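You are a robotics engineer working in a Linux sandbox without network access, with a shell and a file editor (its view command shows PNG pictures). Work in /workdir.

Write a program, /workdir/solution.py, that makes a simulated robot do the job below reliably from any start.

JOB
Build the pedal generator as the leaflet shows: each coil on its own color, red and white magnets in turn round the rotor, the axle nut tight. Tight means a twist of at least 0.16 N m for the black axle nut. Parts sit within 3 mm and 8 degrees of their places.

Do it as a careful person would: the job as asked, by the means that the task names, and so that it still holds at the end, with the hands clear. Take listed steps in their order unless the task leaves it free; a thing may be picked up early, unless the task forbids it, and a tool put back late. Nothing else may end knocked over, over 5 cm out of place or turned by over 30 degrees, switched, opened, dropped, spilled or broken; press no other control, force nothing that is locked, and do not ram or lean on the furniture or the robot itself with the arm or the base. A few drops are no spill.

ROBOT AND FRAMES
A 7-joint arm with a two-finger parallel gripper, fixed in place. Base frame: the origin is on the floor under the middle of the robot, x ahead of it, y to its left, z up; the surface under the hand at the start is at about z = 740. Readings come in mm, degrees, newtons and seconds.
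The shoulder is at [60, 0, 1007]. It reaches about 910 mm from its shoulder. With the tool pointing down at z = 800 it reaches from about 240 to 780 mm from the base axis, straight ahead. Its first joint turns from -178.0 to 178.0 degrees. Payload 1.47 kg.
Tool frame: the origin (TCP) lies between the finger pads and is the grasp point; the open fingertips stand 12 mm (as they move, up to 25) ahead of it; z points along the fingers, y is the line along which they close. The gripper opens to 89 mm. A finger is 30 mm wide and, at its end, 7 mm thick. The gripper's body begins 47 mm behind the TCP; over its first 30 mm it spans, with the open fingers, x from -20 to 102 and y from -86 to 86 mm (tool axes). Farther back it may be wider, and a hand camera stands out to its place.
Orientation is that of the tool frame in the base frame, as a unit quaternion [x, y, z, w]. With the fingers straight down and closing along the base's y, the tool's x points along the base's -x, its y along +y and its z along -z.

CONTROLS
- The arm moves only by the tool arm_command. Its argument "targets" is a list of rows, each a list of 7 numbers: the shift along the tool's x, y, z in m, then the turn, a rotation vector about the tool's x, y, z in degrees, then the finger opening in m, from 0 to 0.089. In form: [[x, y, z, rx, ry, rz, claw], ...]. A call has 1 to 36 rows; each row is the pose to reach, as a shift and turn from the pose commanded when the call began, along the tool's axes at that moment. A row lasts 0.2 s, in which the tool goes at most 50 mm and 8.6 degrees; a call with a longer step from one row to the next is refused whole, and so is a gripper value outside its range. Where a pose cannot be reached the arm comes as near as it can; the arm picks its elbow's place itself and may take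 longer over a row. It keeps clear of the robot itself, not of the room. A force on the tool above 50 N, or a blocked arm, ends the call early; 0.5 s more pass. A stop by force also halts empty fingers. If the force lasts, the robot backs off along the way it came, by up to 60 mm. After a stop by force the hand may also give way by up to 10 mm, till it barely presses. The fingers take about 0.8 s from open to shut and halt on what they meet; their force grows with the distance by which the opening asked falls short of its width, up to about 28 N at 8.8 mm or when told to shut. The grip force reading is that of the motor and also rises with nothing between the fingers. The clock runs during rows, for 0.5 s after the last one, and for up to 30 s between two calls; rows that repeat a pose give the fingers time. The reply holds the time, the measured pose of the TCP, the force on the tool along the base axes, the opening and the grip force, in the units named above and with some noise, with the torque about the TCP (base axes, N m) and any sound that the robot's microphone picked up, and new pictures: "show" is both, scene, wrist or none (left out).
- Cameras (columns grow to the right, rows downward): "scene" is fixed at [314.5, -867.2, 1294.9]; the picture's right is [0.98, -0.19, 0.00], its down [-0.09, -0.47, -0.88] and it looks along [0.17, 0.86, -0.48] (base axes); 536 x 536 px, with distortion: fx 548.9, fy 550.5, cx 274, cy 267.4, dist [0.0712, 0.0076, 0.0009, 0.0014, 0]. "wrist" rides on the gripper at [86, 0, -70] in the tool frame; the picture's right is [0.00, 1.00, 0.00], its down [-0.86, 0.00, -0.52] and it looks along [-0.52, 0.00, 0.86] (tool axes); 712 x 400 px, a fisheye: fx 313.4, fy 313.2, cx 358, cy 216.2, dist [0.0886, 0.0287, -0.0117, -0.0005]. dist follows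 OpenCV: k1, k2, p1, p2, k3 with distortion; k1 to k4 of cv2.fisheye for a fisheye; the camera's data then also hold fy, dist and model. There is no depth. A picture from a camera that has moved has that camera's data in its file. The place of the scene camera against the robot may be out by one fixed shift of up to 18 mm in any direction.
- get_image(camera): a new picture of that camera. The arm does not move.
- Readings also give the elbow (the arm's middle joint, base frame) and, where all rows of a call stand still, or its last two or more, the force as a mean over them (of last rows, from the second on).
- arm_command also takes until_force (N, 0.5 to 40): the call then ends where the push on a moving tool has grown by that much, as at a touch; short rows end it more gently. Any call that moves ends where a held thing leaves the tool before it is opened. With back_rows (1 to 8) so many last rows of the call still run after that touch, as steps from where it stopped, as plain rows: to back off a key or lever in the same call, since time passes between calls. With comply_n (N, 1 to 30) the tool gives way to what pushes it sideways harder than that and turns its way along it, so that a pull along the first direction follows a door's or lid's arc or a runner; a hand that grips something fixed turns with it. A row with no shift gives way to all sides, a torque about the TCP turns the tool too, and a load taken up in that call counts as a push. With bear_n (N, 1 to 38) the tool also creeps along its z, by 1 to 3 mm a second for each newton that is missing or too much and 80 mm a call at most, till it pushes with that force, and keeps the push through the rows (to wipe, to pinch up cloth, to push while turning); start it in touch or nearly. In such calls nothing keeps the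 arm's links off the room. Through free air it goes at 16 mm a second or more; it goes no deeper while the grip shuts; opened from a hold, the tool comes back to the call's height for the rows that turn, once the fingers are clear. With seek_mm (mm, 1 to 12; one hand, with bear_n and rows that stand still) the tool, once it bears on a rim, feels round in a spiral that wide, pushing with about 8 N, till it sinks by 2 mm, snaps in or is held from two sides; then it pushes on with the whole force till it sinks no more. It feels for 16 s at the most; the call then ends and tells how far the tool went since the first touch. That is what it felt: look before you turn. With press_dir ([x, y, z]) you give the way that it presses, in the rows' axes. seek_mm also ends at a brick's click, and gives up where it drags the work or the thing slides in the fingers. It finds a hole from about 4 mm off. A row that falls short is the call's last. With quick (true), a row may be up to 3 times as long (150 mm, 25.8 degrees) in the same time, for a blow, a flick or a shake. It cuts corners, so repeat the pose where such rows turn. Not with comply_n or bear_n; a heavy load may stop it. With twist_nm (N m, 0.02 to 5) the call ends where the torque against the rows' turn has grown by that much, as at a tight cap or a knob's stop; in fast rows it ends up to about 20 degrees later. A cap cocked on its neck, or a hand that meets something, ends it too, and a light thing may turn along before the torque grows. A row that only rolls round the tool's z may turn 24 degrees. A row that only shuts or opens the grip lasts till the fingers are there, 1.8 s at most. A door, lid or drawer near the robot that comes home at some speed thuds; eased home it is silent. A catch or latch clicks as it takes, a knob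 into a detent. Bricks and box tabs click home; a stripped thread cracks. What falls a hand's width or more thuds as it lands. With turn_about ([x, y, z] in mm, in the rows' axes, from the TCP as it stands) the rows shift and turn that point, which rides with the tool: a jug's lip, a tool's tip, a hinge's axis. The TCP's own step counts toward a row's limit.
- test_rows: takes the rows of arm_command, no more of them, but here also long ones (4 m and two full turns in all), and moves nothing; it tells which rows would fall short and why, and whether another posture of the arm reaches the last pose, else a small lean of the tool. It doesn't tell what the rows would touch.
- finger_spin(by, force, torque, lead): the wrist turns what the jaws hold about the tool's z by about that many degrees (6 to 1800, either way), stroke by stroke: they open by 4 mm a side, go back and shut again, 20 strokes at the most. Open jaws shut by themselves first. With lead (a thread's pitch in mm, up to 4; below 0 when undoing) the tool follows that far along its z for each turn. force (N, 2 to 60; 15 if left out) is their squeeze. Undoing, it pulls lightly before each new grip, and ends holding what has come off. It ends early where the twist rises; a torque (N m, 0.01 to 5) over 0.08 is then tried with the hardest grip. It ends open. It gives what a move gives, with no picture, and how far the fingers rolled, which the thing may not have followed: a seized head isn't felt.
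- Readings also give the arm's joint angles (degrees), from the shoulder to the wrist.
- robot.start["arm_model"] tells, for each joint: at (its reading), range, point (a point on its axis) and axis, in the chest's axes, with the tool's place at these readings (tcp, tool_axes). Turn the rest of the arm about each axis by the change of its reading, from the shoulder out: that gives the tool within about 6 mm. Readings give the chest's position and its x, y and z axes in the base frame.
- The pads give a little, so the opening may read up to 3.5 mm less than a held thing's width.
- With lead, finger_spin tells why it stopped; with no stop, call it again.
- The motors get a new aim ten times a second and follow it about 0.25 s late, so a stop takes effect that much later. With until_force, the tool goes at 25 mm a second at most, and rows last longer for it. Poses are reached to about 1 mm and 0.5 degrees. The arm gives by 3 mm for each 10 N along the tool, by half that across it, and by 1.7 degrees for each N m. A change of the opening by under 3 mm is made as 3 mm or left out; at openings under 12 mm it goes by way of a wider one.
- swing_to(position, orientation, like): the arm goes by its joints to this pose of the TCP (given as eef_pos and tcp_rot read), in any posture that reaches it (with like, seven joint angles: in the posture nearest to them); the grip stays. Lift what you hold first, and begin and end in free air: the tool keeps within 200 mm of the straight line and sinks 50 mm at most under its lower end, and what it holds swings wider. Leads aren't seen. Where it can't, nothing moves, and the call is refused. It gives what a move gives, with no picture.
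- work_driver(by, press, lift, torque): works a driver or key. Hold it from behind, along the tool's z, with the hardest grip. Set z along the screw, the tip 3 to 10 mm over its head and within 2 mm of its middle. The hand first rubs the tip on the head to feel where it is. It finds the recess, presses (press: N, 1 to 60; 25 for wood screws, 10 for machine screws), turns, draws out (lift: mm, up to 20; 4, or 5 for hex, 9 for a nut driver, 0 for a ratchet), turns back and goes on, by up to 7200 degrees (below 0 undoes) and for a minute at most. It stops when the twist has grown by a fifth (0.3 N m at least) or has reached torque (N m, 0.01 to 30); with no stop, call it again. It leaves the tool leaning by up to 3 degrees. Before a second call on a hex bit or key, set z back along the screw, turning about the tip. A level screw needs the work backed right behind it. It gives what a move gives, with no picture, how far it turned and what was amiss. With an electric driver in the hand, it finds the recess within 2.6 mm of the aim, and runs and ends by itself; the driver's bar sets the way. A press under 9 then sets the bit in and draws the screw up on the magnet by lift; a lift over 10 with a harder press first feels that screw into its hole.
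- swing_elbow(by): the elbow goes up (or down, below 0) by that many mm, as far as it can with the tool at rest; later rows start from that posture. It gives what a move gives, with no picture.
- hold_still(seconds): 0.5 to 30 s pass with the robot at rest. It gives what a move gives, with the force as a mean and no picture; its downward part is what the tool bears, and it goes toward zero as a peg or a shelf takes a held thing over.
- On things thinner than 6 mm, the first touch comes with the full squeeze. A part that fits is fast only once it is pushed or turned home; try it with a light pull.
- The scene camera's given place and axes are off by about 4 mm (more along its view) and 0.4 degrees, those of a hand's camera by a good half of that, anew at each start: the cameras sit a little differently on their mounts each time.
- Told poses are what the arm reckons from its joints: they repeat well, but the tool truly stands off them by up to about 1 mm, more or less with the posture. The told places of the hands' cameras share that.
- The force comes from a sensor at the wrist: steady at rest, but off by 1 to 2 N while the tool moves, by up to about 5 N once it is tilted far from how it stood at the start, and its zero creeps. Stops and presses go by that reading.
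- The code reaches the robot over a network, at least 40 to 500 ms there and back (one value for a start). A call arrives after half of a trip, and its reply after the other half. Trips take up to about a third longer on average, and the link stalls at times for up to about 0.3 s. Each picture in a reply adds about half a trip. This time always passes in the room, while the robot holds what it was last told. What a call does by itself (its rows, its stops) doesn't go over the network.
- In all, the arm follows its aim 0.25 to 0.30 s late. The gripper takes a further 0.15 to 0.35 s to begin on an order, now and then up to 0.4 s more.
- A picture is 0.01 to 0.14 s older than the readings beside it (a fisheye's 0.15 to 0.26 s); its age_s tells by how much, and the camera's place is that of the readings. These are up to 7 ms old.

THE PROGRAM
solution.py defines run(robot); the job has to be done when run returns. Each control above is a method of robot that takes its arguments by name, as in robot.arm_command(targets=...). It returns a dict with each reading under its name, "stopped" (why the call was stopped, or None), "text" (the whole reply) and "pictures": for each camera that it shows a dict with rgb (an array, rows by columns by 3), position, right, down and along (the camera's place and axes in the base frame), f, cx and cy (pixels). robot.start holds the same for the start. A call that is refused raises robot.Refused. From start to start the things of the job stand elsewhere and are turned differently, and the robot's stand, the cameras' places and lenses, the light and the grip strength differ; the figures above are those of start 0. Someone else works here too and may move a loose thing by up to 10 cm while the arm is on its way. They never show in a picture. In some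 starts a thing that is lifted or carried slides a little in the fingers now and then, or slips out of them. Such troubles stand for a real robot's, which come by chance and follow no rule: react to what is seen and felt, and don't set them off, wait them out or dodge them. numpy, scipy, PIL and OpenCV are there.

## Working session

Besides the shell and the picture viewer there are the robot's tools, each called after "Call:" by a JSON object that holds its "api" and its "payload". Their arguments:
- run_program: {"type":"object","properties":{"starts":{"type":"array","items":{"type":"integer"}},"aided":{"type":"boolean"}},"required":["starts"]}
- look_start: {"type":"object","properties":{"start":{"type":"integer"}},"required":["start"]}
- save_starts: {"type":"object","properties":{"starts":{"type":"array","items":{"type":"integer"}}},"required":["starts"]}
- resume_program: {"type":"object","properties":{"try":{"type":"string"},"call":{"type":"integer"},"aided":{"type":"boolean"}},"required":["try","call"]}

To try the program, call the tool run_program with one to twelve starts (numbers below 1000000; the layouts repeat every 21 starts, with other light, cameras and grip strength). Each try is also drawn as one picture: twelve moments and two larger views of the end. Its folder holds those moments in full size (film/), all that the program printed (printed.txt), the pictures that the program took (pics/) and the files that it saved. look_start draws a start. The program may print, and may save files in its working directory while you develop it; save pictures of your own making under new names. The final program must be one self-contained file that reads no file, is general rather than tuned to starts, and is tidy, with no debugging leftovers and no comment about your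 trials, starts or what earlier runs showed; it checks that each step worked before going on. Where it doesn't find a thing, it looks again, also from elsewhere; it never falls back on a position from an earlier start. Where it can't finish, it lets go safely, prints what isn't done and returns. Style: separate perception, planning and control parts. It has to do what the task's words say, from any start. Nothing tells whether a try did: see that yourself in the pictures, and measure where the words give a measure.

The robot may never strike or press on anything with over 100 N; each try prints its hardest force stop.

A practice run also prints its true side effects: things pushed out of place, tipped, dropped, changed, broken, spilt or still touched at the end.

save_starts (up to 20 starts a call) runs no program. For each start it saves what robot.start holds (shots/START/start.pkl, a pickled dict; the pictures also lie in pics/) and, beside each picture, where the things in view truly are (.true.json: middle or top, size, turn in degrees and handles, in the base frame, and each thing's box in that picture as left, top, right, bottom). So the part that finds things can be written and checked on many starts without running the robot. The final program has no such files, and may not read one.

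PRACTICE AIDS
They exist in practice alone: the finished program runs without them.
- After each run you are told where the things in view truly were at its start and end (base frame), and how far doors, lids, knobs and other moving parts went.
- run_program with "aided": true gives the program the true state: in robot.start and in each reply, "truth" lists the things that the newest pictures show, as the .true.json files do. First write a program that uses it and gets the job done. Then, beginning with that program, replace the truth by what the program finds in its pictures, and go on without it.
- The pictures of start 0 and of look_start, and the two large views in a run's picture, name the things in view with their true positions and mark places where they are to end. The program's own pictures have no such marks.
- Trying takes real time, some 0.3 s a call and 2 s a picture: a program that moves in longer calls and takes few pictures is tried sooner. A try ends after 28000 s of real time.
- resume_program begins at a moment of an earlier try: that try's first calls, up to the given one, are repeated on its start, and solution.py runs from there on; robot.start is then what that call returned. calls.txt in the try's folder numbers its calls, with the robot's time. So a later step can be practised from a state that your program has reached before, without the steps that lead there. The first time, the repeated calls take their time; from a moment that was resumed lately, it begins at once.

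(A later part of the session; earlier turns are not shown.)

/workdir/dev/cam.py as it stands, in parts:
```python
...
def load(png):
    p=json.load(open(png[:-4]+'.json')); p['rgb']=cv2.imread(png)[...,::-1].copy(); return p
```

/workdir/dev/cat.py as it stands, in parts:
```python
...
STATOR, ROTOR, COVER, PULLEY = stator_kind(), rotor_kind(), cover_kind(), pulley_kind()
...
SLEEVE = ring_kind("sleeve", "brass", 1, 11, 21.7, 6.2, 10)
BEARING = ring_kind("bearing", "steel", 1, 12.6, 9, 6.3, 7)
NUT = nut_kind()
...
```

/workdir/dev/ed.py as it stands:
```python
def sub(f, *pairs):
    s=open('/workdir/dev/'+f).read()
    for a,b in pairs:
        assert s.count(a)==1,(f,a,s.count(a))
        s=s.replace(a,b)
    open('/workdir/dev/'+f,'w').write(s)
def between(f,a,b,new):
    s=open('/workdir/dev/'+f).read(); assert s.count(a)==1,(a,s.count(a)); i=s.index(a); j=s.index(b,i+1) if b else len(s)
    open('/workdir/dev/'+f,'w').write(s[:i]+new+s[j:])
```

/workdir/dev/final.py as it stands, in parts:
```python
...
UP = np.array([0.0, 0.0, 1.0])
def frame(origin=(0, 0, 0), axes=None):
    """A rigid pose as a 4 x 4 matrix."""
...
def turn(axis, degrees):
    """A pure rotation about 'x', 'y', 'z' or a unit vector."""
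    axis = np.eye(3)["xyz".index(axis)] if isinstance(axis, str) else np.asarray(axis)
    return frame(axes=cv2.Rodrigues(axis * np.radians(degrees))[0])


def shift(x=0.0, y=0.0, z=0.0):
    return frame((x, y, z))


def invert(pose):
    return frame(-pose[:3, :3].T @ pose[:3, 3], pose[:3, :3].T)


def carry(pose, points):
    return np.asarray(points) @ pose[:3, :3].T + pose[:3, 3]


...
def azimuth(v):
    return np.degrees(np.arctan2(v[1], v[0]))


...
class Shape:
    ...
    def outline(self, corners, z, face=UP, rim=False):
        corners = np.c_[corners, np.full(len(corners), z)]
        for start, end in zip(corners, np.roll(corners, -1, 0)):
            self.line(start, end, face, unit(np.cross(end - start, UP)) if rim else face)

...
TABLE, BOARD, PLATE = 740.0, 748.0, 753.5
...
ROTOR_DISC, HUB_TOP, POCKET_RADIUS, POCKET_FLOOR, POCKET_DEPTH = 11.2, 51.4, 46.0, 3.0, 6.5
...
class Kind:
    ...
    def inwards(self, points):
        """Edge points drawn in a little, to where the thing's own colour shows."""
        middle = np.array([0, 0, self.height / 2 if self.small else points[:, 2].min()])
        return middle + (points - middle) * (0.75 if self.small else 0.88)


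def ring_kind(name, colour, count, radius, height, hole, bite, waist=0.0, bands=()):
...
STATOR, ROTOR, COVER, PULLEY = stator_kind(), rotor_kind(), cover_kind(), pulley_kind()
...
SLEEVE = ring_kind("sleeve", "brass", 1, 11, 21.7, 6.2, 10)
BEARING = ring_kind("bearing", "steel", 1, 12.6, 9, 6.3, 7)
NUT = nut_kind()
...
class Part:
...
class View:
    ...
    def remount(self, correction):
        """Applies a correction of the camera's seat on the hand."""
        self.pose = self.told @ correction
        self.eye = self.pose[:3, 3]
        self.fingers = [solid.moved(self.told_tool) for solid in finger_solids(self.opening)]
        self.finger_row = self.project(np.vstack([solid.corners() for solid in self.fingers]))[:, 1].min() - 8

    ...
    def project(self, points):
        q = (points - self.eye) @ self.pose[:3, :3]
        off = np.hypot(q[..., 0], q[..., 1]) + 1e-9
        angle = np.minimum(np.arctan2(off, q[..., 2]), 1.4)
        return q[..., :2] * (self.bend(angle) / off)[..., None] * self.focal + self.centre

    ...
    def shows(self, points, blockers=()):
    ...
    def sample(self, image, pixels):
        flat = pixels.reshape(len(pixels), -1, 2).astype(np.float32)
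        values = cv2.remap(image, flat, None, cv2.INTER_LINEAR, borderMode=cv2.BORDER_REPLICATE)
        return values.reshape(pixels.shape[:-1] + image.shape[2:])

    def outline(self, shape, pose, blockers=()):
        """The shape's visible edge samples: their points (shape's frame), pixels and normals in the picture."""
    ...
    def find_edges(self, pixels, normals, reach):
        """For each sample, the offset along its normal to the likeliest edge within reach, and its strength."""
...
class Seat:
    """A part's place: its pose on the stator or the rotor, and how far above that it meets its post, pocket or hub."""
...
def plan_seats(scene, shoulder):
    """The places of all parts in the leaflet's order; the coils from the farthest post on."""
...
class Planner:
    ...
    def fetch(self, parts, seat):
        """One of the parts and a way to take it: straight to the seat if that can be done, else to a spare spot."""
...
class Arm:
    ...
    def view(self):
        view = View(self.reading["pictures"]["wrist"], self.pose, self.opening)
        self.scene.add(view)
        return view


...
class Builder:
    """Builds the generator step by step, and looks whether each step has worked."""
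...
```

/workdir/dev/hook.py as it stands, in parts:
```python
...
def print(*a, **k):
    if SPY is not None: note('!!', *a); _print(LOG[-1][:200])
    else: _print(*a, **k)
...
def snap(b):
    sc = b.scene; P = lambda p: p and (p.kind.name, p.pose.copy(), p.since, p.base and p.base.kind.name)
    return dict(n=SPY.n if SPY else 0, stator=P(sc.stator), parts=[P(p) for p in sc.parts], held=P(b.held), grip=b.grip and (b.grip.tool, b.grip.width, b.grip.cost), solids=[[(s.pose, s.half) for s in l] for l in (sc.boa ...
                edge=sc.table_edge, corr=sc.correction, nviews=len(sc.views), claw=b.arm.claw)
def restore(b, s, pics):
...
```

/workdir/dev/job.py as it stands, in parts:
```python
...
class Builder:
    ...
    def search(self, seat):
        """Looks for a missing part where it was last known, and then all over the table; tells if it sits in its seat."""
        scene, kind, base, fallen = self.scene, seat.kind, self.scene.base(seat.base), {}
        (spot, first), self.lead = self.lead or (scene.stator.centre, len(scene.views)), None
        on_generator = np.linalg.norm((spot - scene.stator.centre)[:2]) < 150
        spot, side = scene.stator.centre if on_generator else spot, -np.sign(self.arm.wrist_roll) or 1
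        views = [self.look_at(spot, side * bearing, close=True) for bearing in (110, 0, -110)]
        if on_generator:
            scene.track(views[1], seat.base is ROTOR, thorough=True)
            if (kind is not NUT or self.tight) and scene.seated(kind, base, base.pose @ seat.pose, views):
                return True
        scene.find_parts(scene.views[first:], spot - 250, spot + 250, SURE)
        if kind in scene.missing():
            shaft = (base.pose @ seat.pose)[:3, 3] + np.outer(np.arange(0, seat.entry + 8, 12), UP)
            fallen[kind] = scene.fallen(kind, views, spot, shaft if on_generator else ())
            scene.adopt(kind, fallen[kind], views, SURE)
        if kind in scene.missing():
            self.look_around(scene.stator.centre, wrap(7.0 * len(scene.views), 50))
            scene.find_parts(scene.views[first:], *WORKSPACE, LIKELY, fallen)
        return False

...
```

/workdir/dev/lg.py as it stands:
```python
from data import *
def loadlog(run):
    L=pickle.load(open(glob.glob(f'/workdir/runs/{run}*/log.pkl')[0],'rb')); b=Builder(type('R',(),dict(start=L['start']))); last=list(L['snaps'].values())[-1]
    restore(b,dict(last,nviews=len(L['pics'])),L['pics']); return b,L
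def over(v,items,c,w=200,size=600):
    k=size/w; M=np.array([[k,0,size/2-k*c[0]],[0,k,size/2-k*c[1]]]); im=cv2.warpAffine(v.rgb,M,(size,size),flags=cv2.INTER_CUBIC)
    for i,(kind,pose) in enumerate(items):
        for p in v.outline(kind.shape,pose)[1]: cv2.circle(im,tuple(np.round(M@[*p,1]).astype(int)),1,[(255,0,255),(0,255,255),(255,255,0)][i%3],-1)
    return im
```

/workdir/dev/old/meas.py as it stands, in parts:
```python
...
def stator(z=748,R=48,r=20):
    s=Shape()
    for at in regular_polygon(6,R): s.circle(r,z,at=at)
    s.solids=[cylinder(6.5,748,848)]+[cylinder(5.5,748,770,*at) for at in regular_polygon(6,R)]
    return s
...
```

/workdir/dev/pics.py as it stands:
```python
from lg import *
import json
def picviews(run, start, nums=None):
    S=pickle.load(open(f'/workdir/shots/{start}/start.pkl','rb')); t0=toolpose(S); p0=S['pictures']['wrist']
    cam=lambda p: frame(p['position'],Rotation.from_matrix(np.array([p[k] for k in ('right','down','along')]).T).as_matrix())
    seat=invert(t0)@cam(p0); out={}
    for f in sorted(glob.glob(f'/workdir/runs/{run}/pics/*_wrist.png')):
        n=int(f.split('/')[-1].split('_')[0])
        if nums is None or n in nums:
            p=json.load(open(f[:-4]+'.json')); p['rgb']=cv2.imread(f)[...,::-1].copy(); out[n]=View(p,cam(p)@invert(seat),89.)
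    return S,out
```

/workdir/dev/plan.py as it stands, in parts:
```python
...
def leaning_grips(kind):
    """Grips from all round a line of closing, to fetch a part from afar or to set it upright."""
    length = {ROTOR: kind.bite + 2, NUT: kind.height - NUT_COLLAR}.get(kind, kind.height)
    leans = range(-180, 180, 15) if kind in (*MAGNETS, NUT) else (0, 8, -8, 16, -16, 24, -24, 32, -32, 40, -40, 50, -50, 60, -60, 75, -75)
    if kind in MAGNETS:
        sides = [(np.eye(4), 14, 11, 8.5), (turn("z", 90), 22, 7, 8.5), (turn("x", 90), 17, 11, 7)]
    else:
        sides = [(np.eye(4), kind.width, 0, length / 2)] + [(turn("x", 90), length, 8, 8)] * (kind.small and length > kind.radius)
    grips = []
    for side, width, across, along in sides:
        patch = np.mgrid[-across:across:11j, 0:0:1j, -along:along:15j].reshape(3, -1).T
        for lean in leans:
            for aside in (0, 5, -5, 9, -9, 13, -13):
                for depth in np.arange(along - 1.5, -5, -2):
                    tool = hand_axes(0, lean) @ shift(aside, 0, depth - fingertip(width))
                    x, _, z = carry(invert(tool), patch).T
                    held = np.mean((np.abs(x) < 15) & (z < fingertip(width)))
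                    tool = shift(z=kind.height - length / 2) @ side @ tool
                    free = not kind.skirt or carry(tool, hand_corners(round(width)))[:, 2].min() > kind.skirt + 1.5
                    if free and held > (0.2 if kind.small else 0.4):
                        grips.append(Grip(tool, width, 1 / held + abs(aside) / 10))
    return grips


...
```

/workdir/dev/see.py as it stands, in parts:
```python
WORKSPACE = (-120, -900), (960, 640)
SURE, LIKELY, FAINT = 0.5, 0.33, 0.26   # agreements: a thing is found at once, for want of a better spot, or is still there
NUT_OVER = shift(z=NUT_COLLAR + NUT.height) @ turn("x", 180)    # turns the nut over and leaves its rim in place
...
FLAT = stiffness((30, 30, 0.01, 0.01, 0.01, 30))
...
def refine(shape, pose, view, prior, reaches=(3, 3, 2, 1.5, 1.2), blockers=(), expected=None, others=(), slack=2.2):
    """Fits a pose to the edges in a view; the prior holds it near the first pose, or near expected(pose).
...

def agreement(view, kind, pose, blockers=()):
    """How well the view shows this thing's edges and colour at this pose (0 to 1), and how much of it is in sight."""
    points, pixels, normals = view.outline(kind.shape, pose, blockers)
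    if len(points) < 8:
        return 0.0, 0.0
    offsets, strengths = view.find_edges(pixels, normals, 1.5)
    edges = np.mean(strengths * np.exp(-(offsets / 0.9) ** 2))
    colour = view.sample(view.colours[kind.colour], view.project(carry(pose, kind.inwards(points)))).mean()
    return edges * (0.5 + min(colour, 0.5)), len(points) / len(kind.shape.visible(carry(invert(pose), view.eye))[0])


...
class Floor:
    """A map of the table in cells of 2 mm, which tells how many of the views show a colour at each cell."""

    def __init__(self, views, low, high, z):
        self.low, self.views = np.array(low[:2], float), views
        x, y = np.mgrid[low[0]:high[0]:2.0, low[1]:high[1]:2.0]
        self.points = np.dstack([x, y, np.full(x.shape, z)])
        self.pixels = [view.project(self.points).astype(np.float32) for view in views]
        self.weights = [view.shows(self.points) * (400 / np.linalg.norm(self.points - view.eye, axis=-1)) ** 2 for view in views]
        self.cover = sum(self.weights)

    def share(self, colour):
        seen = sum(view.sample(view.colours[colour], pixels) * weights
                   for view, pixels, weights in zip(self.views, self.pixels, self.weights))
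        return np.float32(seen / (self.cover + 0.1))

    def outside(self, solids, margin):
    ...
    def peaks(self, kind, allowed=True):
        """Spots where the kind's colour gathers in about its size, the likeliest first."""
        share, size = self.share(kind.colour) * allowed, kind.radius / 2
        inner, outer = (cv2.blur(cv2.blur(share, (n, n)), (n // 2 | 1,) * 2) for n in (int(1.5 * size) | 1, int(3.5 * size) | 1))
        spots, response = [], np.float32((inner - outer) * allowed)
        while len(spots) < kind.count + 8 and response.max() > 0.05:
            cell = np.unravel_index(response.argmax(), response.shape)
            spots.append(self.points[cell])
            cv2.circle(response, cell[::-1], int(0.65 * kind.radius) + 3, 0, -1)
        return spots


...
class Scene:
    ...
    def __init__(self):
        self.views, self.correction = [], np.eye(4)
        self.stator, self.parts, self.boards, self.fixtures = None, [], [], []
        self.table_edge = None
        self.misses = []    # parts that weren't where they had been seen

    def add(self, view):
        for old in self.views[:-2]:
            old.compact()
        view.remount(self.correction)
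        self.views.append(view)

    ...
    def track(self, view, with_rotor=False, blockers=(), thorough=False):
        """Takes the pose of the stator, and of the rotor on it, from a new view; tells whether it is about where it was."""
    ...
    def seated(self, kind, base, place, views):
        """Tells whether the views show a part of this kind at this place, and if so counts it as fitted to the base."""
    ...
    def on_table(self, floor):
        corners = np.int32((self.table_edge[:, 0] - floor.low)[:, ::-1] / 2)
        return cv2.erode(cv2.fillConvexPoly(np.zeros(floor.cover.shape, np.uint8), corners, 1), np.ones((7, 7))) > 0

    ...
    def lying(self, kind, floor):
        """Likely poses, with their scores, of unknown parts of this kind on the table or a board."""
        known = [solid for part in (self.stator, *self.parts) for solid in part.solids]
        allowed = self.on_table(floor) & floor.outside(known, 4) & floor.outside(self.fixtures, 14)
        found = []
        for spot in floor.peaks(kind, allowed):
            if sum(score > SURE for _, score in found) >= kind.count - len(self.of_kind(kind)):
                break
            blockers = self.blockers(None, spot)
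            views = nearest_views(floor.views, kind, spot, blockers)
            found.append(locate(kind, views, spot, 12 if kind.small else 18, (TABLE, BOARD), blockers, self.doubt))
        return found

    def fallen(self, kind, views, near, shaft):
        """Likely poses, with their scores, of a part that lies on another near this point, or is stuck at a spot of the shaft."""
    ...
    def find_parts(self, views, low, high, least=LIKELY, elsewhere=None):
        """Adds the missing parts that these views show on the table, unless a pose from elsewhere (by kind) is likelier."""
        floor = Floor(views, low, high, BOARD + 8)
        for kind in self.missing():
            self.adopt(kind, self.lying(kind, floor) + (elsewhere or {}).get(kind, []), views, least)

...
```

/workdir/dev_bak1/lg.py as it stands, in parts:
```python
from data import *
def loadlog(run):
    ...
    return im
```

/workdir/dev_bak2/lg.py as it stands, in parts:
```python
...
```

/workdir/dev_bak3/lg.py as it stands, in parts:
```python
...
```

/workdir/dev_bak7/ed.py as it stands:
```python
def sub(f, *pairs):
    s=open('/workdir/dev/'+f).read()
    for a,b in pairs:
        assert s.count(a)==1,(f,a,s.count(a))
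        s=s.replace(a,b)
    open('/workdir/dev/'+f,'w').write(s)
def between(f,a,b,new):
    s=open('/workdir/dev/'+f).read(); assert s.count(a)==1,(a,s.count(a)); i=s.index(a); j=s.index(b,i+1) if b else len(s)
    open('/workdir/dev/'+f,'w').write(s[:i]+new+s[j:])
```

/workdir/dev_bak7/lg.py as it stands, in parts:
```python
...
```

View /workdir/dev/three.png

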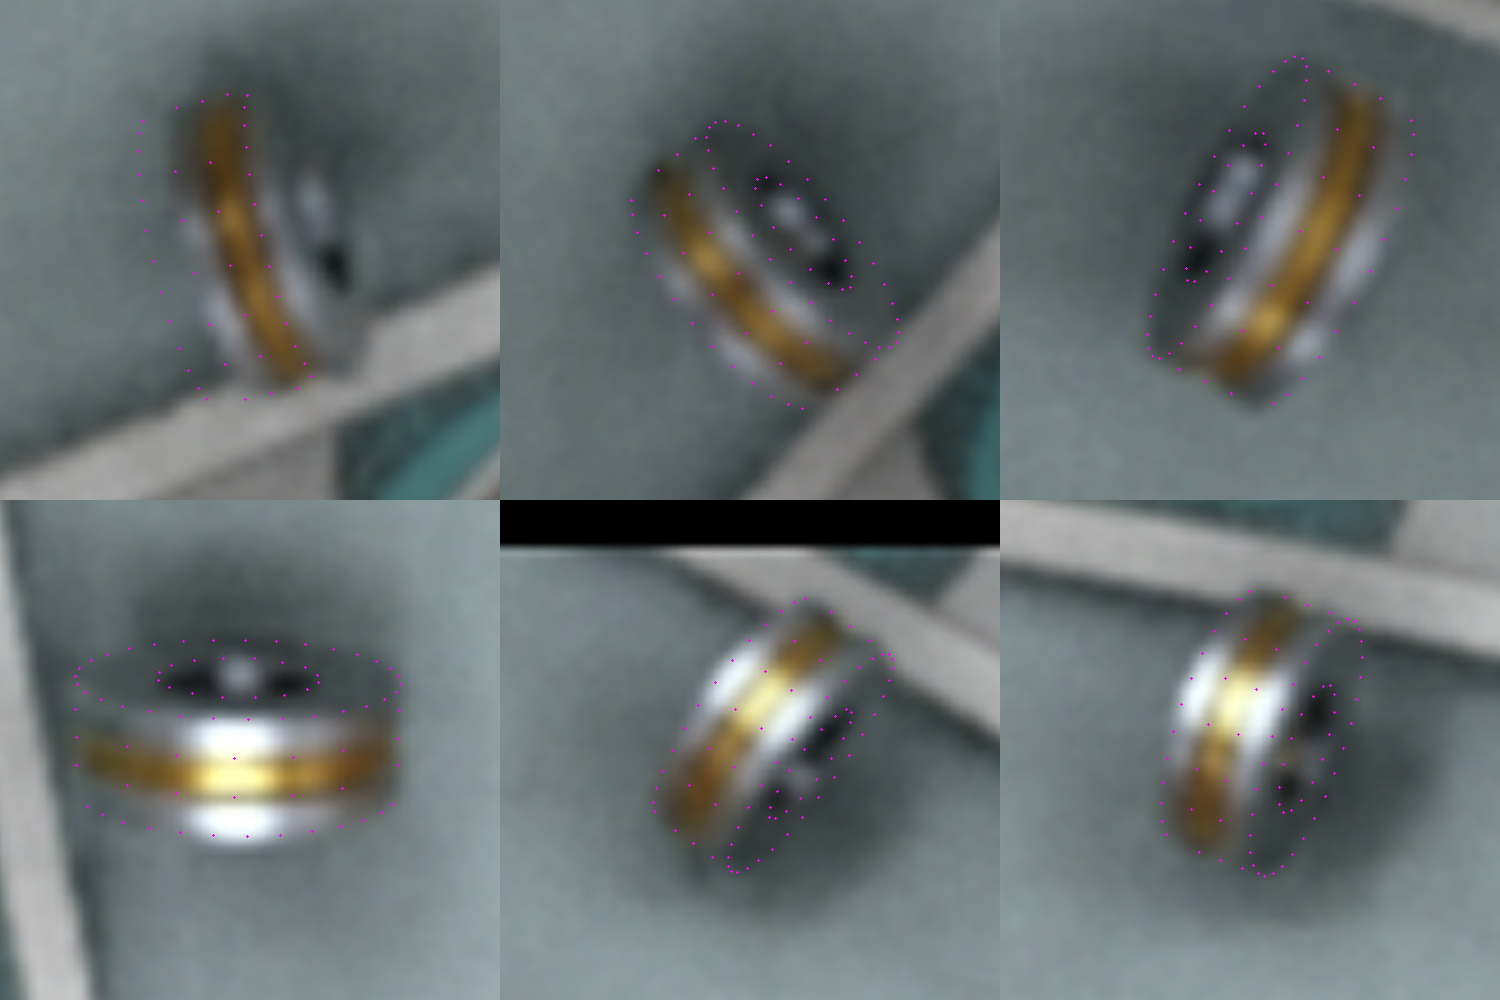

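```bash
cd /workdir/dev; cat > t43.py <<'E'
from pics import *
S,V=picviews('045_start81',81,list(range(0,14))+list(range(284,420)))
b=Builder(type('R',(),dict(start=S))); s=pickle.load(open('s81.pkl','rb')); restore(b,s,[]); sc=b.scene
for n in V: V[n].remount(sc.correction)
pose0=pickle.load(open('b81.pkl','rb'))
K=ring_kind('bearing','steel',1,12.6,9,6.3,7,0,(2.5,6.5))
for n in (299,300,301,302,309,312,322):
    v=V[n]; p=refine(K.shape,pose0,v,FLAT); pts,pix,nor=v.outline(K.shape,p); off,st=v.find_edges(pix,nor,1.5); e=np.mean(st*np.exp(-(off/.9)**2))
    inn=v.project(carry(p,K.inwards(pts))); C=v.colours
    print(n,'edges %.2f'%e,{k:round(float(v.sample(C[k],inn).mean()),2) for k in ('steel','brass','wood','black','table')})
floor=Floor([V[n] for n in (1,2,4,5,6,8,9,10,12,13)],*WORKSPACE,BOARD+8)
for pose,score in sc.lying(BEARING,floor): print(Part(BEARING,pose).centre,'%.0f %.2f'%(Part(BEARING,pose).tilt,score))
part=Part(BEARING,pose0); sc.parts=[p for p in sc.parts if p.kind is NUT]+[part]
seat=Seat(BEARING,STATOR,shift(z=PLATE-TABLE+SLEEVE.height+HUB_TOP),20)
t=time.time(); print(b.planner.fetch([part],seat),time.time()-t)
E
python3 t43.py
```

```text
299 edges 0.28 {'steel': 0.43, 'brass': 0.09, 'wood': 0.12, 'black': 0.16, 'table': 0.16}
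300 edges 0.42 {'steel': 0.36, 'brass': 0.03, 'wood': 0.09, 'black': 0.49, 'table': 0.13}
301 edges 0.46 {'steel': 0.46, 'brass': 0.07, 'wood': 0.04, 'black': 0.36, 'table': 0.12}
302 edges 0.40 {'steel': 0.34, 'brass': 0.03, 'wood': 0.05, 'black': 0.47, 'table': 0.12}
309 edges 0.45 {'steel': 0.32, 'brass': 0.03, 'wood': 0.11, 'black': 0.43, 'table': 0.13}
312 edges 0.34 {'steel': 0.43, 'brass': 0.0, 'wood': 0.12, 'black': 0.37, 'table': 0.01}
322 edges 0.46 {'steel': 0.24, 'brass': 0.01, 'wood': 0.04, 'black': 0.53, 'table': 0.14}
[ 516.09 -561.69  748.68] 21 0.19
[ 633.64 -563.25  748.46] 20 0.22
[ 594.72 -563.22  748.46] 19 0.21
[ 571.95 -562.05  748.66] 21 0.21
[725.64 187.09 749.9 ] 28 0.30
[207.17 571.27 748.76] 21 0.16
[954.41 258.82 752.6 ] 90 0.15
[ 921.61 -247.52  752.6 ] 90 0.10
[972.71 341.1  744.5 ] 0 0.13
(Part(kind=Kind(name='bearing', colour='steel', count=1, radius=12.6, height=9, shape=<data.Shape object at 0x7f0b4681e6c0>, width=25.2, bite=7, symmetry=0, reversible=True, tilts=(0, 15, 30, 45, 90), skirt=0.0), pose=array([[  0.99,   0.  ,  -0.16, 761.6 ],
       [ -0.16,   0.  ,  -0.99, 153.21],
       [ -0.  ,   1.  ,   0.  , 752.6 ],
       [  0.  ,   0.  ,   0.  ,   1.  ]]), since=0, base=None), Transfer(grip=Grip(tool=array([[  0.26,   0.  ,   0.97, -23.07],
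       [  0.  ,  -1.  ,  -0.  ,   0.  ],
       [  0.97,   0.  ,  -0.26,  10.68],
       [  0.  ,   0.  ,   0.  ,   1.  ]]), width=25.2, cost=np.float64(1.0714285714285714)), pick=array([[ -0.09,  -0.95,   0.29, 753.99],
       [ -0.96,   0.15,   0.22, 143.63],
       [ -0.25,  -0.26,  -0.93, 774.88],
       [  0.  ,   0.  ,   0.  ,   1.  ]]), gap=33.2)) 0.6054365634918213
```

```bash
cd /workdir/dev; python3 - <<'E'
from ed import *
sub('cat.py',('BEARING = ring_kind("bearing", "steel", 1, 12.6, 9, 6.3, 7)','BEARING = ring_kind("bearing", "steel", 1, 12.6, 9, 6.3, 7, bands=(2.5, 6.5))'))
E
cat > t44.py <<'E'
from pics import *
S,V=picviews('045_start81',81,list(range(0,14))+list(range(284,420)))
b=Builder(type('R',(),dict(start=S))); s=pickle.load(open('s81.pkl','rb')); restore(b,s,[]); sc=b.scene
for n in (1,2,4,5,6,8,9,10,12,13): sc.add(V[n])
seats=plan_seats(sc,b.shoulder); sc.parts=[p for p in sc.parts if p.kind is NUT]
for seat in seats[:18]:
    base=sc.base(seat.base); pose=base.pose@seat.pose
    if seat.kind is ROTOR: pose=frame(pose[:3,3])@turn('z',-108)
    sc.parts.append(Part(seat.kind,pose,base=base))
sc.views=[]
for n in V: V[n].remount(sc.correction)
sc.track(V[314],True,thorough=True)
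b.extra=[(s.kind.name, s.base.name, s.pose, s.entry, s.drop) for s in seats]
pickle.dump(dict(start={k:v for k,v in S.items() if k!='pictures'},snaps={'18':snap(b)},pics=[],extra=b.extra),open('s81b.pkl','wb'))
seat=seats[18]; base=sc.stator
for ns in ((313,314,315),(333,334,335),(346,347,348)):
    views=[V[n] for n in ns]; spot=sc.stator.centre; sc.track(views[1],thorough=True)
    shaft=(base.pose@seat.pose)[:3,3]+np.outer(np.arange(0,seat.entry+8,12),UP)
    t=time.time(); F=sc.fallen(BEARING,views,spot,shaft); print(ns,time.time()-t, sc.seated(BEARING,base,base.pose@seat.pose,views),LOG[-3:])
    for pose,score in sorted(F,key=lambda f:-f[1])[:4]: print('  fallen',Part(BEARING,pose).centre,'%.0f %.2f'%(Part(BEARING,pose).tilt,score))
for a,z in ((299,313),(313,326),(333,346)):
    floor=Floor([V[n] for n in V if a<=n<z],*WORKSPACE,BOARD+8); print(a,z)
    for pose,score in sorted(sc.lying(BEARING,floor),key=lambda f:-f[1])[:4]: print('  lying',Part(BEARING,pose).centre,'%.0f %.2f'%(Part(BEARING,pose).tilt,score))
E
python3 t44.py
```

```text
(313, 314, 315) 17.960665941238403 False ['0 0   seated [-0.07 -0.02 -0.42  0.01 -0.01  0.  ] 0.18 0.48', '0 0   seated [ 0.02 -0.01 -1.18  0.    0.01  0.  ] 0.15 0.48', '0 0   seated [-0.02  0.   -0.3  -0.   -0.    0.  ] 0.11 0.48']
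  fallen [491.56  33.92 795.25] 89 0.24
  fallen [485.65  21.79 766.03] 90 0.24
  fallen [494.8   11.16 805.33] 87 0.22
  fallen [491.67  65.8  790.26] 90 0.21
(333, 334, 335) 18.705474138259888 False ['0 0   seated [-0.01 -0.01 -0.71  0.   -0.    0.  ] 0.08 0.48', '0 0   seated [ 0.02 -0.   -1.26 -0.    0.01  0.  ] 0.14 0.48', '0 0   seated [-0.11 -0.04 -0.31  0.01 -0.02  0.  ] 0.19 0.48']
  fallen [491.55  36.03 795.89] 89 0.26
  fallen [490.52  30.31 797.38] 91 0.25
  fallen [484.68  23.23 761.43] 90 0.23
  fallen [494.11  13.55 804.17] 88 0.22
(346, 347, 348) 18.649357318878174 False ['0 0   seated [ 0.05  0.05  2.76 -0.04  0.03  0.  ] 0.10 0.69', '0 0   seated [ 0.02 -0.01 -0.92  0.    0.    0.  ] 0.16 0.48', '0 0   seated [-0.1  -0.04  0.2   0.01 -0.02  0.  ] 0.17 0.48']
  fallen [486.74  74.09 764.81] 96 0.28
  fallen [491.83  38.53 795.59] 89 0.23
  fallen [547.73  36.27 838.48] 90 0.23
  fallen [493.21  66.03 798.44] 96 0.23
299 313
  lying [ 699.16 -560.97  744.5 ] 0 0.17
  lying [ 576.01 -560.48  749.06] 22 0.16
  lying [ 588.83 -560.41  749.07] 22 0.15
  lying [ 731.09 -556.06  744.5 ] 0 0.15
313 326
  lying [762.24 149.31 752.6 ] 90 0.29
  lying [ 370.53 -563.94  744.5 ] 0 0.13
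  lying [ 484.69 -564.06  744.5 ] 0 0.13
  lying [ 358.3  -558.52  748.71] 20 0.13
333 346
  lying [763.95 150.18 752.6 ] 90 0.32
  lying [978.38 363.06 752.6 ] 90 0.32
  lying [978.36 385.97 752.6 ] 90 0.27
  lying [ 950.75 -272.92  752.6 ] 90 0.15
```

```bash
cd /workdir/dev; cat geo.py | sed -n 1,200p | grep -n "def \|class " ; sed -n '/^class Solid/,/^def box/p' geo.py
```

```text
16:def frame(origin=(0, 0, 0), axes=None):
25:def turn(axis, degrees):
31:def shift(x=0.0, y=0.0, z=0.0):
35:def invert(pose):
39:def carry(pose, points):
43:def unit(v):
47:def nudge(pose, step):
52:def difference(pose, other):
57:def angle_between(a, b):
61:def azimuth(v):
65:def wrap(degrees, period=360):
69:def spun_towards(pose, other, symmetry=0):
75:class Solid:
78:    def __init__(self, pose, half, round_=False):
81:    def moved(self, pose):
84:    def grown(self, margin):
87:    def local(self, points):
90:    def corners(self):
93:    def surface(self, spacing):
102:    def distance(self, points):
110:    def distance_in_plan(self, points):
114:    def hides(self, points, eye, margin):
129:def box(low, high):
134:def cylinder(radius, z0, z1, x=0.0, y=0.0):
138:def regular_polygon(corners, radius, phase=0.0):
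143:def hexagon(across_flats):
148:def rectangle(length, width, x=0.0, bearing=0.0):
class Solid:
    """A box, or a cylinder along its z, given by its pose and half sizes."""

    def __init__(self, pose, half, round_=False):
        self.pose, self.half, self.round = pose, np.asarray(half, float), round_

    def moved(self, pose):
        return Solid(pose @ self.pose, self.half, self.round)

    def grown(self, margin):
        return Solid(self.pose, self.half + margin, self.round)

    def local(self, points):
        return (points - self.pose[:3, 3]) @ self.pose[:3, :3]

    def corners(self):
        return carry(self.pose, (np.array(list(np.ndindex(2, 2, 2))) * 2 - 1) * self.half)

    def surface(self, spacing):
        """Points spread over its faces."""
        counts = np.int32(np.ceil(2 * self.half / spacing)) + 1
        grid = np.stack(np.meshgrid(*[np.linspace(-1, 1, count) for count in counts]), -1).reshape(-1, 3)
        grid = grid[np.abs(grid).max(1) > 0.999]
        if self.round:
            grid[:, :2] = unit(grid[:, :2]) * np.abs(grid[:, :2]).max(1, keepdims=True)
        return carry(self.pose, grid * self.half)

    def distance(self, points):
        q = np.abs(self.local(points))
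        if self.round:
            q = np.stack([np.hypot(q[..., 0], q[..., 1]), q[..., 2]], -1) - self.half[1:]
        else:
            q = q - self.half
        return np.linalg.norm(np.maximum(q, 0), axis=-1) + np.minimum(q.max(-1), 0)

    def distance_in_plan(self, points):
        """The distance from an upright solid, whatever the points' height."""
        return Solid(self.pose, (*self.half[:2], 2000), self.round).distance(points)

    def hides(self, points, eye, margin):
        """Which of the points this solid, grown by the margin, hides from the eye."""
        start = self.local(points)
        way = self.local(eye) - start + 1e-9
        half = np.maximum(self.half + margin, 0.01)
        a, b = (-half - start) / way, (half - start) / way
        enter, leave = np.minimum(a, b).max(-1), np.maximum(a, b).min(-1)
        if self.round:
            square = (way[..., :2] ** 2).sum(-1)
            middle = -(start[..., :2] * way[..., :2]).sum(-1) / square
            root = np.sqrt(np.maximum(middle ** 2 - ((start[..., :2] ** 2).sum(-1) - half[0] ** 2) / square, 0))
            enter, leave = np.maximum(enter, middle - root), np.minimum(leave, middle + root)
        return np.maximum(enter, 0) < np.minimum(leave, 1)


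def box(low, high):
```

```bash
cd /workdir/dev; python3 - <<'E'
from ed import *
sub('see.py',
('''def agreement(view, kind, pose, blockers=()):
''','''def brass_band(view, pose):
    """How clearly (0 to 1) the bearing's brass cage shows between its two steel washers."""
    bearings = np.radians(azimuth(carry(invert(pose), view.eye)) + np.arange(-50, 51, 12.5))
    rings = [np.c_[np.cos(bearings), np.sin(bearings), 0 * bearings] * BEARING.radius + z * UP for z in (0.5, BEARING.height / 2, 8.5)]
    red, _, blue = view.sample(view.image, view.project(carry(pose, rings))).transpose(2, 0, 1)
    below, band, above = (red - blue) / (red + blue + 20)
    return np.clip(np.mean(band - np.maximum(below, above)) / 0.25, 0, 1)


def agreement(view, kind, pose, blockers=()):
'''),
('''    return edges * (0.5 + min(colour, 0.5)), len(points)''','''    score = edges * (0.5 + min(colour, 0.5)) + (0.25 * brass_band(view, pose) if kind is BEARING else 0)
    return score, len(points)'''),
('''    def __init__(self, views, low, high, z):''','''    def __init__(self, views, low, high, z, blockers=()):'''),
('''        self.weights = [view.shows(self.points) * (400 / np.linalg.norm(self.points - view.eye, axis=-1)) ** 2 for view in views]''',
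 '''        self.weights = [view.shows(self.points, blockers) * (400 / np.linalg.norm(self.points - view.eye, axis=-1)) ** 2 for view in views]'''),
('''        floor = Floor(views, low, high, BOARD + 8)
''','''        floor = Floor(views, low, high, BOARD + 8, self.fixtures)
'''))
E
sed -i 's/BOARD+8); print(a,z)/BOARD+8,sc.fixtures); print(a,z)/' t44.py; cat >> t44.py <<'E'
t=time.time(); floor=Floor([V[n] for n in (1,2,4,5,6,8,9,10,12,13)],*WORKSPACE,BOARD+8,sc.fixtures); print('floor',time.time()-t)
t=time.time(); floor0=Floor([V[n] for n in (1,2,4,5,6,8,9,10,12,13)],*WORKSPACE,BOARD+8); print('floor',time.time()-t)
floor=Floor([V[n] for n in V if 299<=n<313],*WORKSPACE,BOARD+8,sc.fixtures)
known=[solid for part in (sc.stator,*sc.parts) for solid in part.solids]
allowed=sc.on_table(floor)&floor.outside(known,4)&floor.outside(sc.fixtures,14)
cv2.imwrite('three.png',np.uint8(np.dstack([floor.share('steel')*255,floor.share('steel')*255,allowed*90]))[...,::-1].repeat(2,0).repeat(2,1))
print(np.array(floor.peaks(BEARING,allowed)))
E
python3 t44.py
```

```text
(313, 314, 315) 17.580446243286133 False ['0 0   seated [-0.07 -0.02 -0.42  0.01 -0.01  0.  ] 0.18 0.48', '0 0   seated [ 0.02 -0.01 -1.18  0.    0.01  0.  ] 0.15 0.48', '0 0   seated [-0.02  0.   -0.3  -0.   -0.    0.  ] 0.11 0.48']
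  fallen [491.56  33.92 795.25] 89 0.24
  fallen [485.65  21.79 766.03] 90 0.24
  fallen [494.8   11.16 805.33] 87 0.22
  fallen [491.67  65.8  790.26] 90 0.22
(333, 334, 335) 18.766634702682495 False ['0 0   seated [-0.01 -0.01 -0.71  0.   -0.    0.  ] 0.08 0.48', '0 0   seated [ 0.02 -0.   -1.26 -0.    0.01  0.  ] 0.14 0.48', '0 0   seated [-0.11 -0.04 -0.31  0.01 -0.02  0.  ] 0.19 0.48']
  fallen [491.55  36.03 795.89] 89 0.26
  fallen [490.52  30.31 797.38] 91 0.25
  fallen [488.31  58.   774.62] 96 0.24
  fallen [484.68  23.23 761.43] 90 0.23
(346, 347, 348) 18.908530473709106 False ['0 0   seated [ 0.05  0.05  2.76 -0.04  0.03  0.  ] 0.10 0.69', '0 0   seated [ 0.02 -0.01 -0.92  0.    0.    0.  ] 0.16 0.48', '0 0   seated [-0.1  -0.04  0.2   0.01 -0.02  0.  ] 0.17 0.48']
  fallen [486.74  74.09 764.81] 96 0.28
  fallen [493.21  66.03 798.44] 96 0.23
  fallen [491.83  38.53 795.59] 89 0.23
  fallen [547.73  36.27 838.48] 90 0.23
299 313
  lying [ 699.16 -560.97  744.5 ] 0 0.17
  lying [ 576.01 -560.48  749.06] 22 0.16
  lying [ 588.83 -560.41  749.07] 22 0.15
  lying [ 731.09 -556.06  744.5 ] 0 0.15
313 326
  lying [762.24 149.31 752.6 ] 90 0.50
  lying [ 370.53 -563.94  744.5 ] 0 0.13
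  lying [ 484.69 -564.06  744.5 ] 0 0.13
  lying [ 358.3  -558.52  748.71] 20 0.13
333 346
  lying [763.95 150.18 752.6 ] 90 0.52
  lying [978.38 363.06 752.6 ] 90 0.32
  lying [978.36 385.97 752.6 ] 90 0.27
  lying [ 970.12 -288.98  752.6 ] 90 0.17
floor 2.222048759460449
floor 1.1455063819885254
[[ 274.  638.  756.]
 [ 702. -528.  756.]
 [ 732. -530.  756.]
 [ 644. -550.  756.]
 [ 572. -550.  756.]
 [ 620. -550.  756.]
 [ 536. -550.  756.]
 [ 222.  540.  756.]
 [ 596. -550.  756.]]
```

View /workdir/dev/three.png

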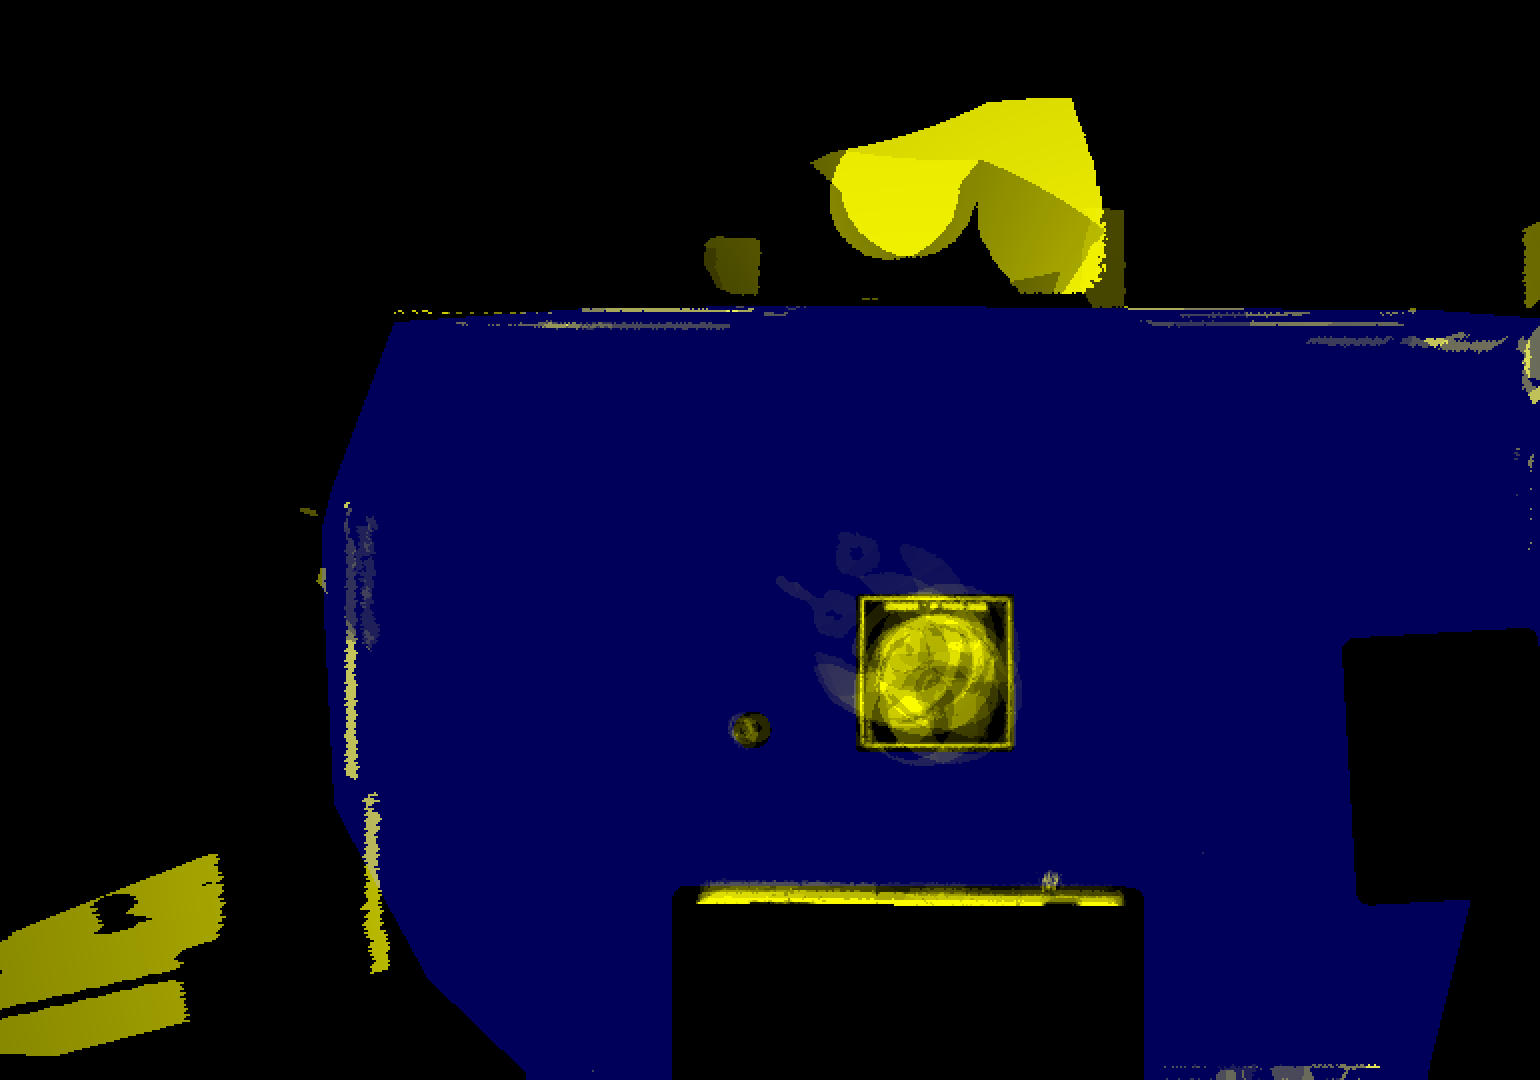

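```bash
cd /workdir/dev; python3 - <<'E'
from ed import *
sub('see.py',
('''    def __init__(self, views, low, high, z, blockers=()):''','''    def __init__(self, views, low, high, z):'''),
('''view.shows(self.points, blockers) *''','''view.shows(self.points) *'''),
('''        floor = Floor(views, low, high, BOARD + 8, self.fixtures)
''','''        floor = Floor(views, low, high, BOARD + 8)
'''),
('''        """Spots where the kind's colour gathers in about its size, the likeliest first."""''',
 '''        """Spots where the kind's colour gathers in about its size, the clearest and best seen first."""'''),
('''        spots, response = [], np.float32((inner - outer) * allowed)
        while len(spots) < kind.count + 8 and response.max() > 0.05:
''','''        spots, response = [], np.float32((inner - outer) * (inner - outer > 0.05) * allowed * self.cover / (self.cover + 3))
        while len(spots) < kind.count + 8 and response.max() > 0:
'''),
('''        allowed = self.on_table(floor) & floor.outside(known, 4) & floor.outside(self.fixtures, 14)
''','''        allowed = self.on_table(floor) & floor.outside(known, 4) & floor.outside(self.fixtures, 14)
        allowed &= np.linalg.norm(floor.points[..., :2], axis=-1) < REACH
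'''),
('''WORKSPACE = (-120, -900), (960, 640)
''','''WORKSPACE, REACH = ((-120, -900), (960, 640)), 930
'''))
E
sed -i 's/,sc.fixtures)/)/; s/floor.outside(sc.fixtures,14)$/floor.outside(sc.fixtures,14)/' t44.py; grep -n "Floor(" t44.py; cat t23.py; ls /workdir/runs/*/log.pkl | wc -l; ls -la /workdir/runs/*/log.pkl | awk '{print $5, $9}' | tr '\n' ' '
```

```text
22:    floor=Floor([V[n] for n in V if a<=n<z],*WORKSPACE,BOARD+8); print(a,z)
24:t=time.time(); floor=Floor([V[n] for n in (1,2,4,5,6,8,9,10,12,13)],*WORKSPACE,BOARD+8); print('floor',time.time()-t)
25:t=time.time(); floor0=Floor([V[n] for n in (1,2,4,5,6,8,9,10,12,13)],*WORKSPACE,BOARD+8); print('floor',time.time()-t)
26:floor=Floor([V[n] for n in V if 299<=n<313],*WORKSPACE,BOARD+8)
from lg import *
# survey regression on the logged full runs
for run in sys.argv[1:]:
    L=pickle.load(open('log37.pkl' if run=='037' else glob.glob(f'/workdir/runs/{run}*/log.pkl')[0],'rb')); s=list(L['snaps'].values())[0]
    b=Builder(type('R',(),dict(start=L['start']))); restore(b,s,L['pics']); sc=b.scene; old=sc.parts; sc.parts=[]; t0=time.time()
    sc.find_parts(sc.views[-9:],*WORKSPACE); out=''
    for p in old:
        q=min(sc.of_kind(p.kind),key=lambda q:np.linalg.norm(q.centre-p.centre),default=None)
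        if q is None: out+=' MISSING '+p.kind.name
        elif np.linalg.norm(q.centre-p.centre)>1 or abs(q.tilt-p.tilt)>3: out+=' %s %s t%.0f>%.0f'%(p.kind.name,q.centre-p.centre,p.tilt,q.tilt)
    print(run,'%.0fs'%(time.time()-t0),out,flush=True)
39
6007941 /workdir/runs/006_start12/log.pkl 6007896 /workdir/runs/006_start7/log.pkl 6866271 /workdir/runs/007_start22/log.pkl 6866265 /workdir/runs/007_start23/log.pkl 6866259 /workdir/runs/007_start24/log.pkl 6866298 /workdir/runs/007_start25/log.pkl 6866234 /workdir/runs/007_start26/log.pkl 6866258 /workdir/runs/007_start27/log.pkl 6866241 /workdir/runs/007_start29/log.pkl 6866252 /workdir/runs/007_start30/log.pkl 6866290 /workdir/runs/007_start31/log.pkl 6866254 /workdir/runs/007_start32/log.pkl 30814766 /workdir/runs/008_start31/log.pkl 16251783 /workdir/runs/009_start31/log.pkl 24807193 /workdir/runs/010_start31/log.pkl 38495868 /workdir/runs/011_start31/log.pkl 37628268 /workdir/runs/013_start31/log.pkl 40193436 /workdir/runs/014_start31/log.pkl 4277433 /workdir/runs/020_start33/log.pkl 8580355 /workdir/runs/023_start35/log.pkl 8580340 /workdir/runs/023_start36/log.pkl 8580352 /workdir/runs/023_start37/log.pkl 8580372 /workdir/runs/023_start38/log.pkl 24012632 /workdir/runs/023_start39/log.pkl 8580313 /workdir/runs/023_start40/log.pkl 8580345 /workdir/runs/023_start41/log.pkl 8580425 /workdir/runs/023_start42/log.pkl 26596642 /workdir/runs/026_start31/log.pkl 12004709 /workdir/runs/029_start36/log.pkl 17961789 /workdir/runs/033_start54/log.pkl 24034173 /workdir/runs/038_start50/log.pkl 100135763 /workdir/runs/043_start45/log.pkl 89876617 /workdir/runs/043_start46/log.pkl 83033972 /workdir/runs/043_start63/log.pkl 82179571 /workdir/runs/043_start71/log.pkl 100993125 /workdir/runs/043_start72/log.pkl 112107751 /workdir/runs/043_start75/log.pkl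 105268667 /workdir/runs/043_start78/log.pkl 112962029 /workdir/runs/043_start80/log.pkl 
```

```bash
cd /workdir/dev; python3 - <<'E'
from ed import *
sub('job.py',
('''        scene.find_parts(scene.views[first:], spot - 250, spot + 250, SURE)
''','''        first = min(first, len(scene.views) - 1)
        scene.find_parts(scene.views[first:], spot - 250, spot + 250, SURE)
'''),
('''*WORKSPACE, LIKELY, fallen)''','''*WORKSPACE, LIKELY if self.planner.round < 4 else FAINT, fallen)'''))
sub('plan.py',('''[(turn("x", 90), length, 8, 8)] * (kind.small and length > kind.radius)''','''[(turn("x", 90), length, 8, 8)] * (kind.small and kind is not NUT)'''))
E
(python3 t44.py > /tmp/t44.out 2>&1 &) ; for r in "043_start45 043_start46 043_start63 043_start71" "043_start72 043_start75 043_start78 043_start80" "023_start35 023_start36 023_start37 023_start38 023_start40 023_start41 023_start42"; do python3 t23.py $r > /tmp/t23_${r:9:2}.out 2>&1 & done; wait; cat /tmp/t23_*.out; cat /tmp/t44.out; nproc
```

```text
023_start35 18s 
023_start36 20s 
023_start37 20s  red magnet [ 1.43  0.05 -0.  ] t0>0
023_start38 19s 
023_start40 18s 
023_start41 9s 
023_start42 15s 
043_start45 29s 
043_start46 21s 
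043_start63 18s 
043_start71 27s 
043_start72 30s 
043_start75 27s  blue coil [-3.6  -4.22  0.  ] t0>0
043_start78 25s 
043_start80 17s  MISSING cover
2
```

```bash
cd /workdir/dev; cat /tmp/t44.out; head -24 ../runs/043_start80/notes.txt | cut -c1-150; head -24 ../runs/043_start75/notes.txt | grep "blue"; grep -n "refit blue" ../runs/043_start75/notes.txt
```

```text
(313, 314, 315) 40.743630170822144 False ['0 0   seated [-0.07 -0.02 -0.42  0.01 -0.01  0.  ] 0.18 0.48', '0 0   seated [ 0.02 -0.01 -1.18  0.    0.01  0.  ] 0.15 0.48', '0 0   seated [-0.02  0.   -0.3  -0.   -0.    0.  ] 0.11 0.48']
  fallen [491.56  33.92 795.25] 89 0.24
  fallen [485.65  21.79 766.03] 90 0.24
  fallen [494.8   11.16 805.33] 87 0.22
  fallen [491.67  65.8  790.26] 90 0.22
(333, 334, 335) 43.92400670051575 False ['0 0   seated [-0.01 -0.01 -0.71  0.   -0.    0.  ] 0.08 0.48', '0 0   seated [ 0.02 -0.   -1.26 -0.    0.01  0.  ] 0.14 0.48', '0 0   seated [-0.11 -0.04 -0.31  0.01 -0.02  0.  ] 0.19 0.48']
  fallen [491.55  36.03 795.89] 89 0.26
  fallen [490.52  30.31 797.38] 91 0.25
  fallen [488.31  58.   774.62] 96 0.24
  fallen [484.68  23.23 761.43] 90 0.23
(346, 347, 348) 19.511353969573975 False ['0 0   seated [ 0.05  0.05  2.76 -0.04  0.03  0.  ] 0.10 0.69', '0 0   seated [ 0.02 -0.01 -0.92  0.    0.    0.  ] 0.16 0.48', '0 0   seated [-0.1  -0.04  0.2   0.01 -0.02  0.  ] 0.17 0.48']
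  fallen [486.74  74.09 764.81] 96 0.28
  fallen [493.21  66.03 798.44] 96 0.23
  fallen [491.83  38.53 795.59] 89 0.23
  fallen [547.73  36.27 838.48] 90 0.23
299 313
  lying [761.77 148.37 752.6 ] 90 0.50
  lying [478.39  50.22 760.6 ] 90 0.35
  lying [578.82 -43.09 760.6 ] 90 0.29
  lying [477.94  31.5  760.6 ] 90 0.28
313 326
  lying [762.24 149.31 752.6 ] 90 0.50
333 346
  lying [763.93 150.18 752.6 ] 90 0.52
floor 1.30784273147583
floor 1.1744306087493896
[[ 758.  150.  756.]
 [ 958.  328.  756.]
 [ 958.  400.  756.]
 [ 574.  -54.  756.]
 [ 860.  252.  756.]
 [ 636.   40.  756.]
 [ 914.  252.  756.]
 [ 926. -240.  756.]
 [ 956.  378.  756.]]
9 23   found rotor [654.7  186.28 773.7 ] tilt 0 score 0.67
9 23   found cover [ 731.64 -482.86  751.58] tilt 6 score 0.50
9 23   found pulley [ 557.48 -492.61  755.53] tilt 17 score 0.67
9 23   found blue coil [500.81 209.61 758.  ] tilt 0 score 0.71
9 23   found blue coil [696.69  -2.03 754.39] tilt 20 score 0.63
9 23   found green coil [529.76  50.86 758.  ] tilt 0 score 0.64
9 23   found green coil [470.76 134.43 758.  ] tilt 0 score 0.63
9 23   found yellow coil [477.78  63.27 758.  ] tilt 0 score 0.61
9 23   found yellow coil [554.79 134.38 758.  ] tilt 0 score 0.58
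9 23   found red magnet [ 621.93 -426.15  756.5 ] tilt 0 score 0.62
9 23   found red magnet [ 620.77 -388.91  756.5 ] tilt 0 score 0.62
9 23   found red magnet [ 315.84 -321.92  748.5 ] tilt 0 score 0.60
9 23   found red magnet [ 469.14 -458.82  756.5 ] tilt 0 score 0.56
9 23   found nut [ 661.8  -305.73  755.45] tilt 0 score 0.69
9 23   found sleeve [710.1   83.62 758.85] tilt 0 score 0.60
9 23   found white magnet [ 581.67 -228.93  752.09] tilt 21 score 0.72
9 23   found white magnet [ 500.73 -281.92  756.5 ] tilt 0 score 0.60
9 23   found white magnet [ 452.8  -393.34  752.18] tilt 23 score 0.60
9 23   found white magnet [ 565.73 -336.03  756.5 ] tilt 0 score 0.57
9 23   found bearing [583.72  71.14 752.5 ] tilt 0 score 0.68
9 23 == 0
9 23 green coil
10 41 refit green coil [ 0.23 -1.08 -0.  ] tilt 0>0 score 0.58 1.00
12 44   at pick [-0.19  0.22  0.23 -0.    0.   -0.02] [-12.1  19.4  18.  127.9 -10.5  34.   15.7]
9 22   found blue coil [ 399.4  -325.46  755.  ] tilt 23 score 0.57
9 22   found blue coil [ 606.1  -191.02  758.  ] tilt 0 score 0.49
34:21 65 refit blue coil [-1.25 -0.67 -0.15] tilt 23>22 score 0.68 1.00
35:22 70 refit blue coil [0.84 0.02 0.05] tilt 22>23 score 0.65 1.00
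36:23 74 refit blue coil [-0.76 -0.45 -0.09] tilt 23>22 score 0.68 1.00
70:57 143 refit blue coil [-0.45 -2.38 -0.  ] tilt 0>0 score 0.59 1.00
```

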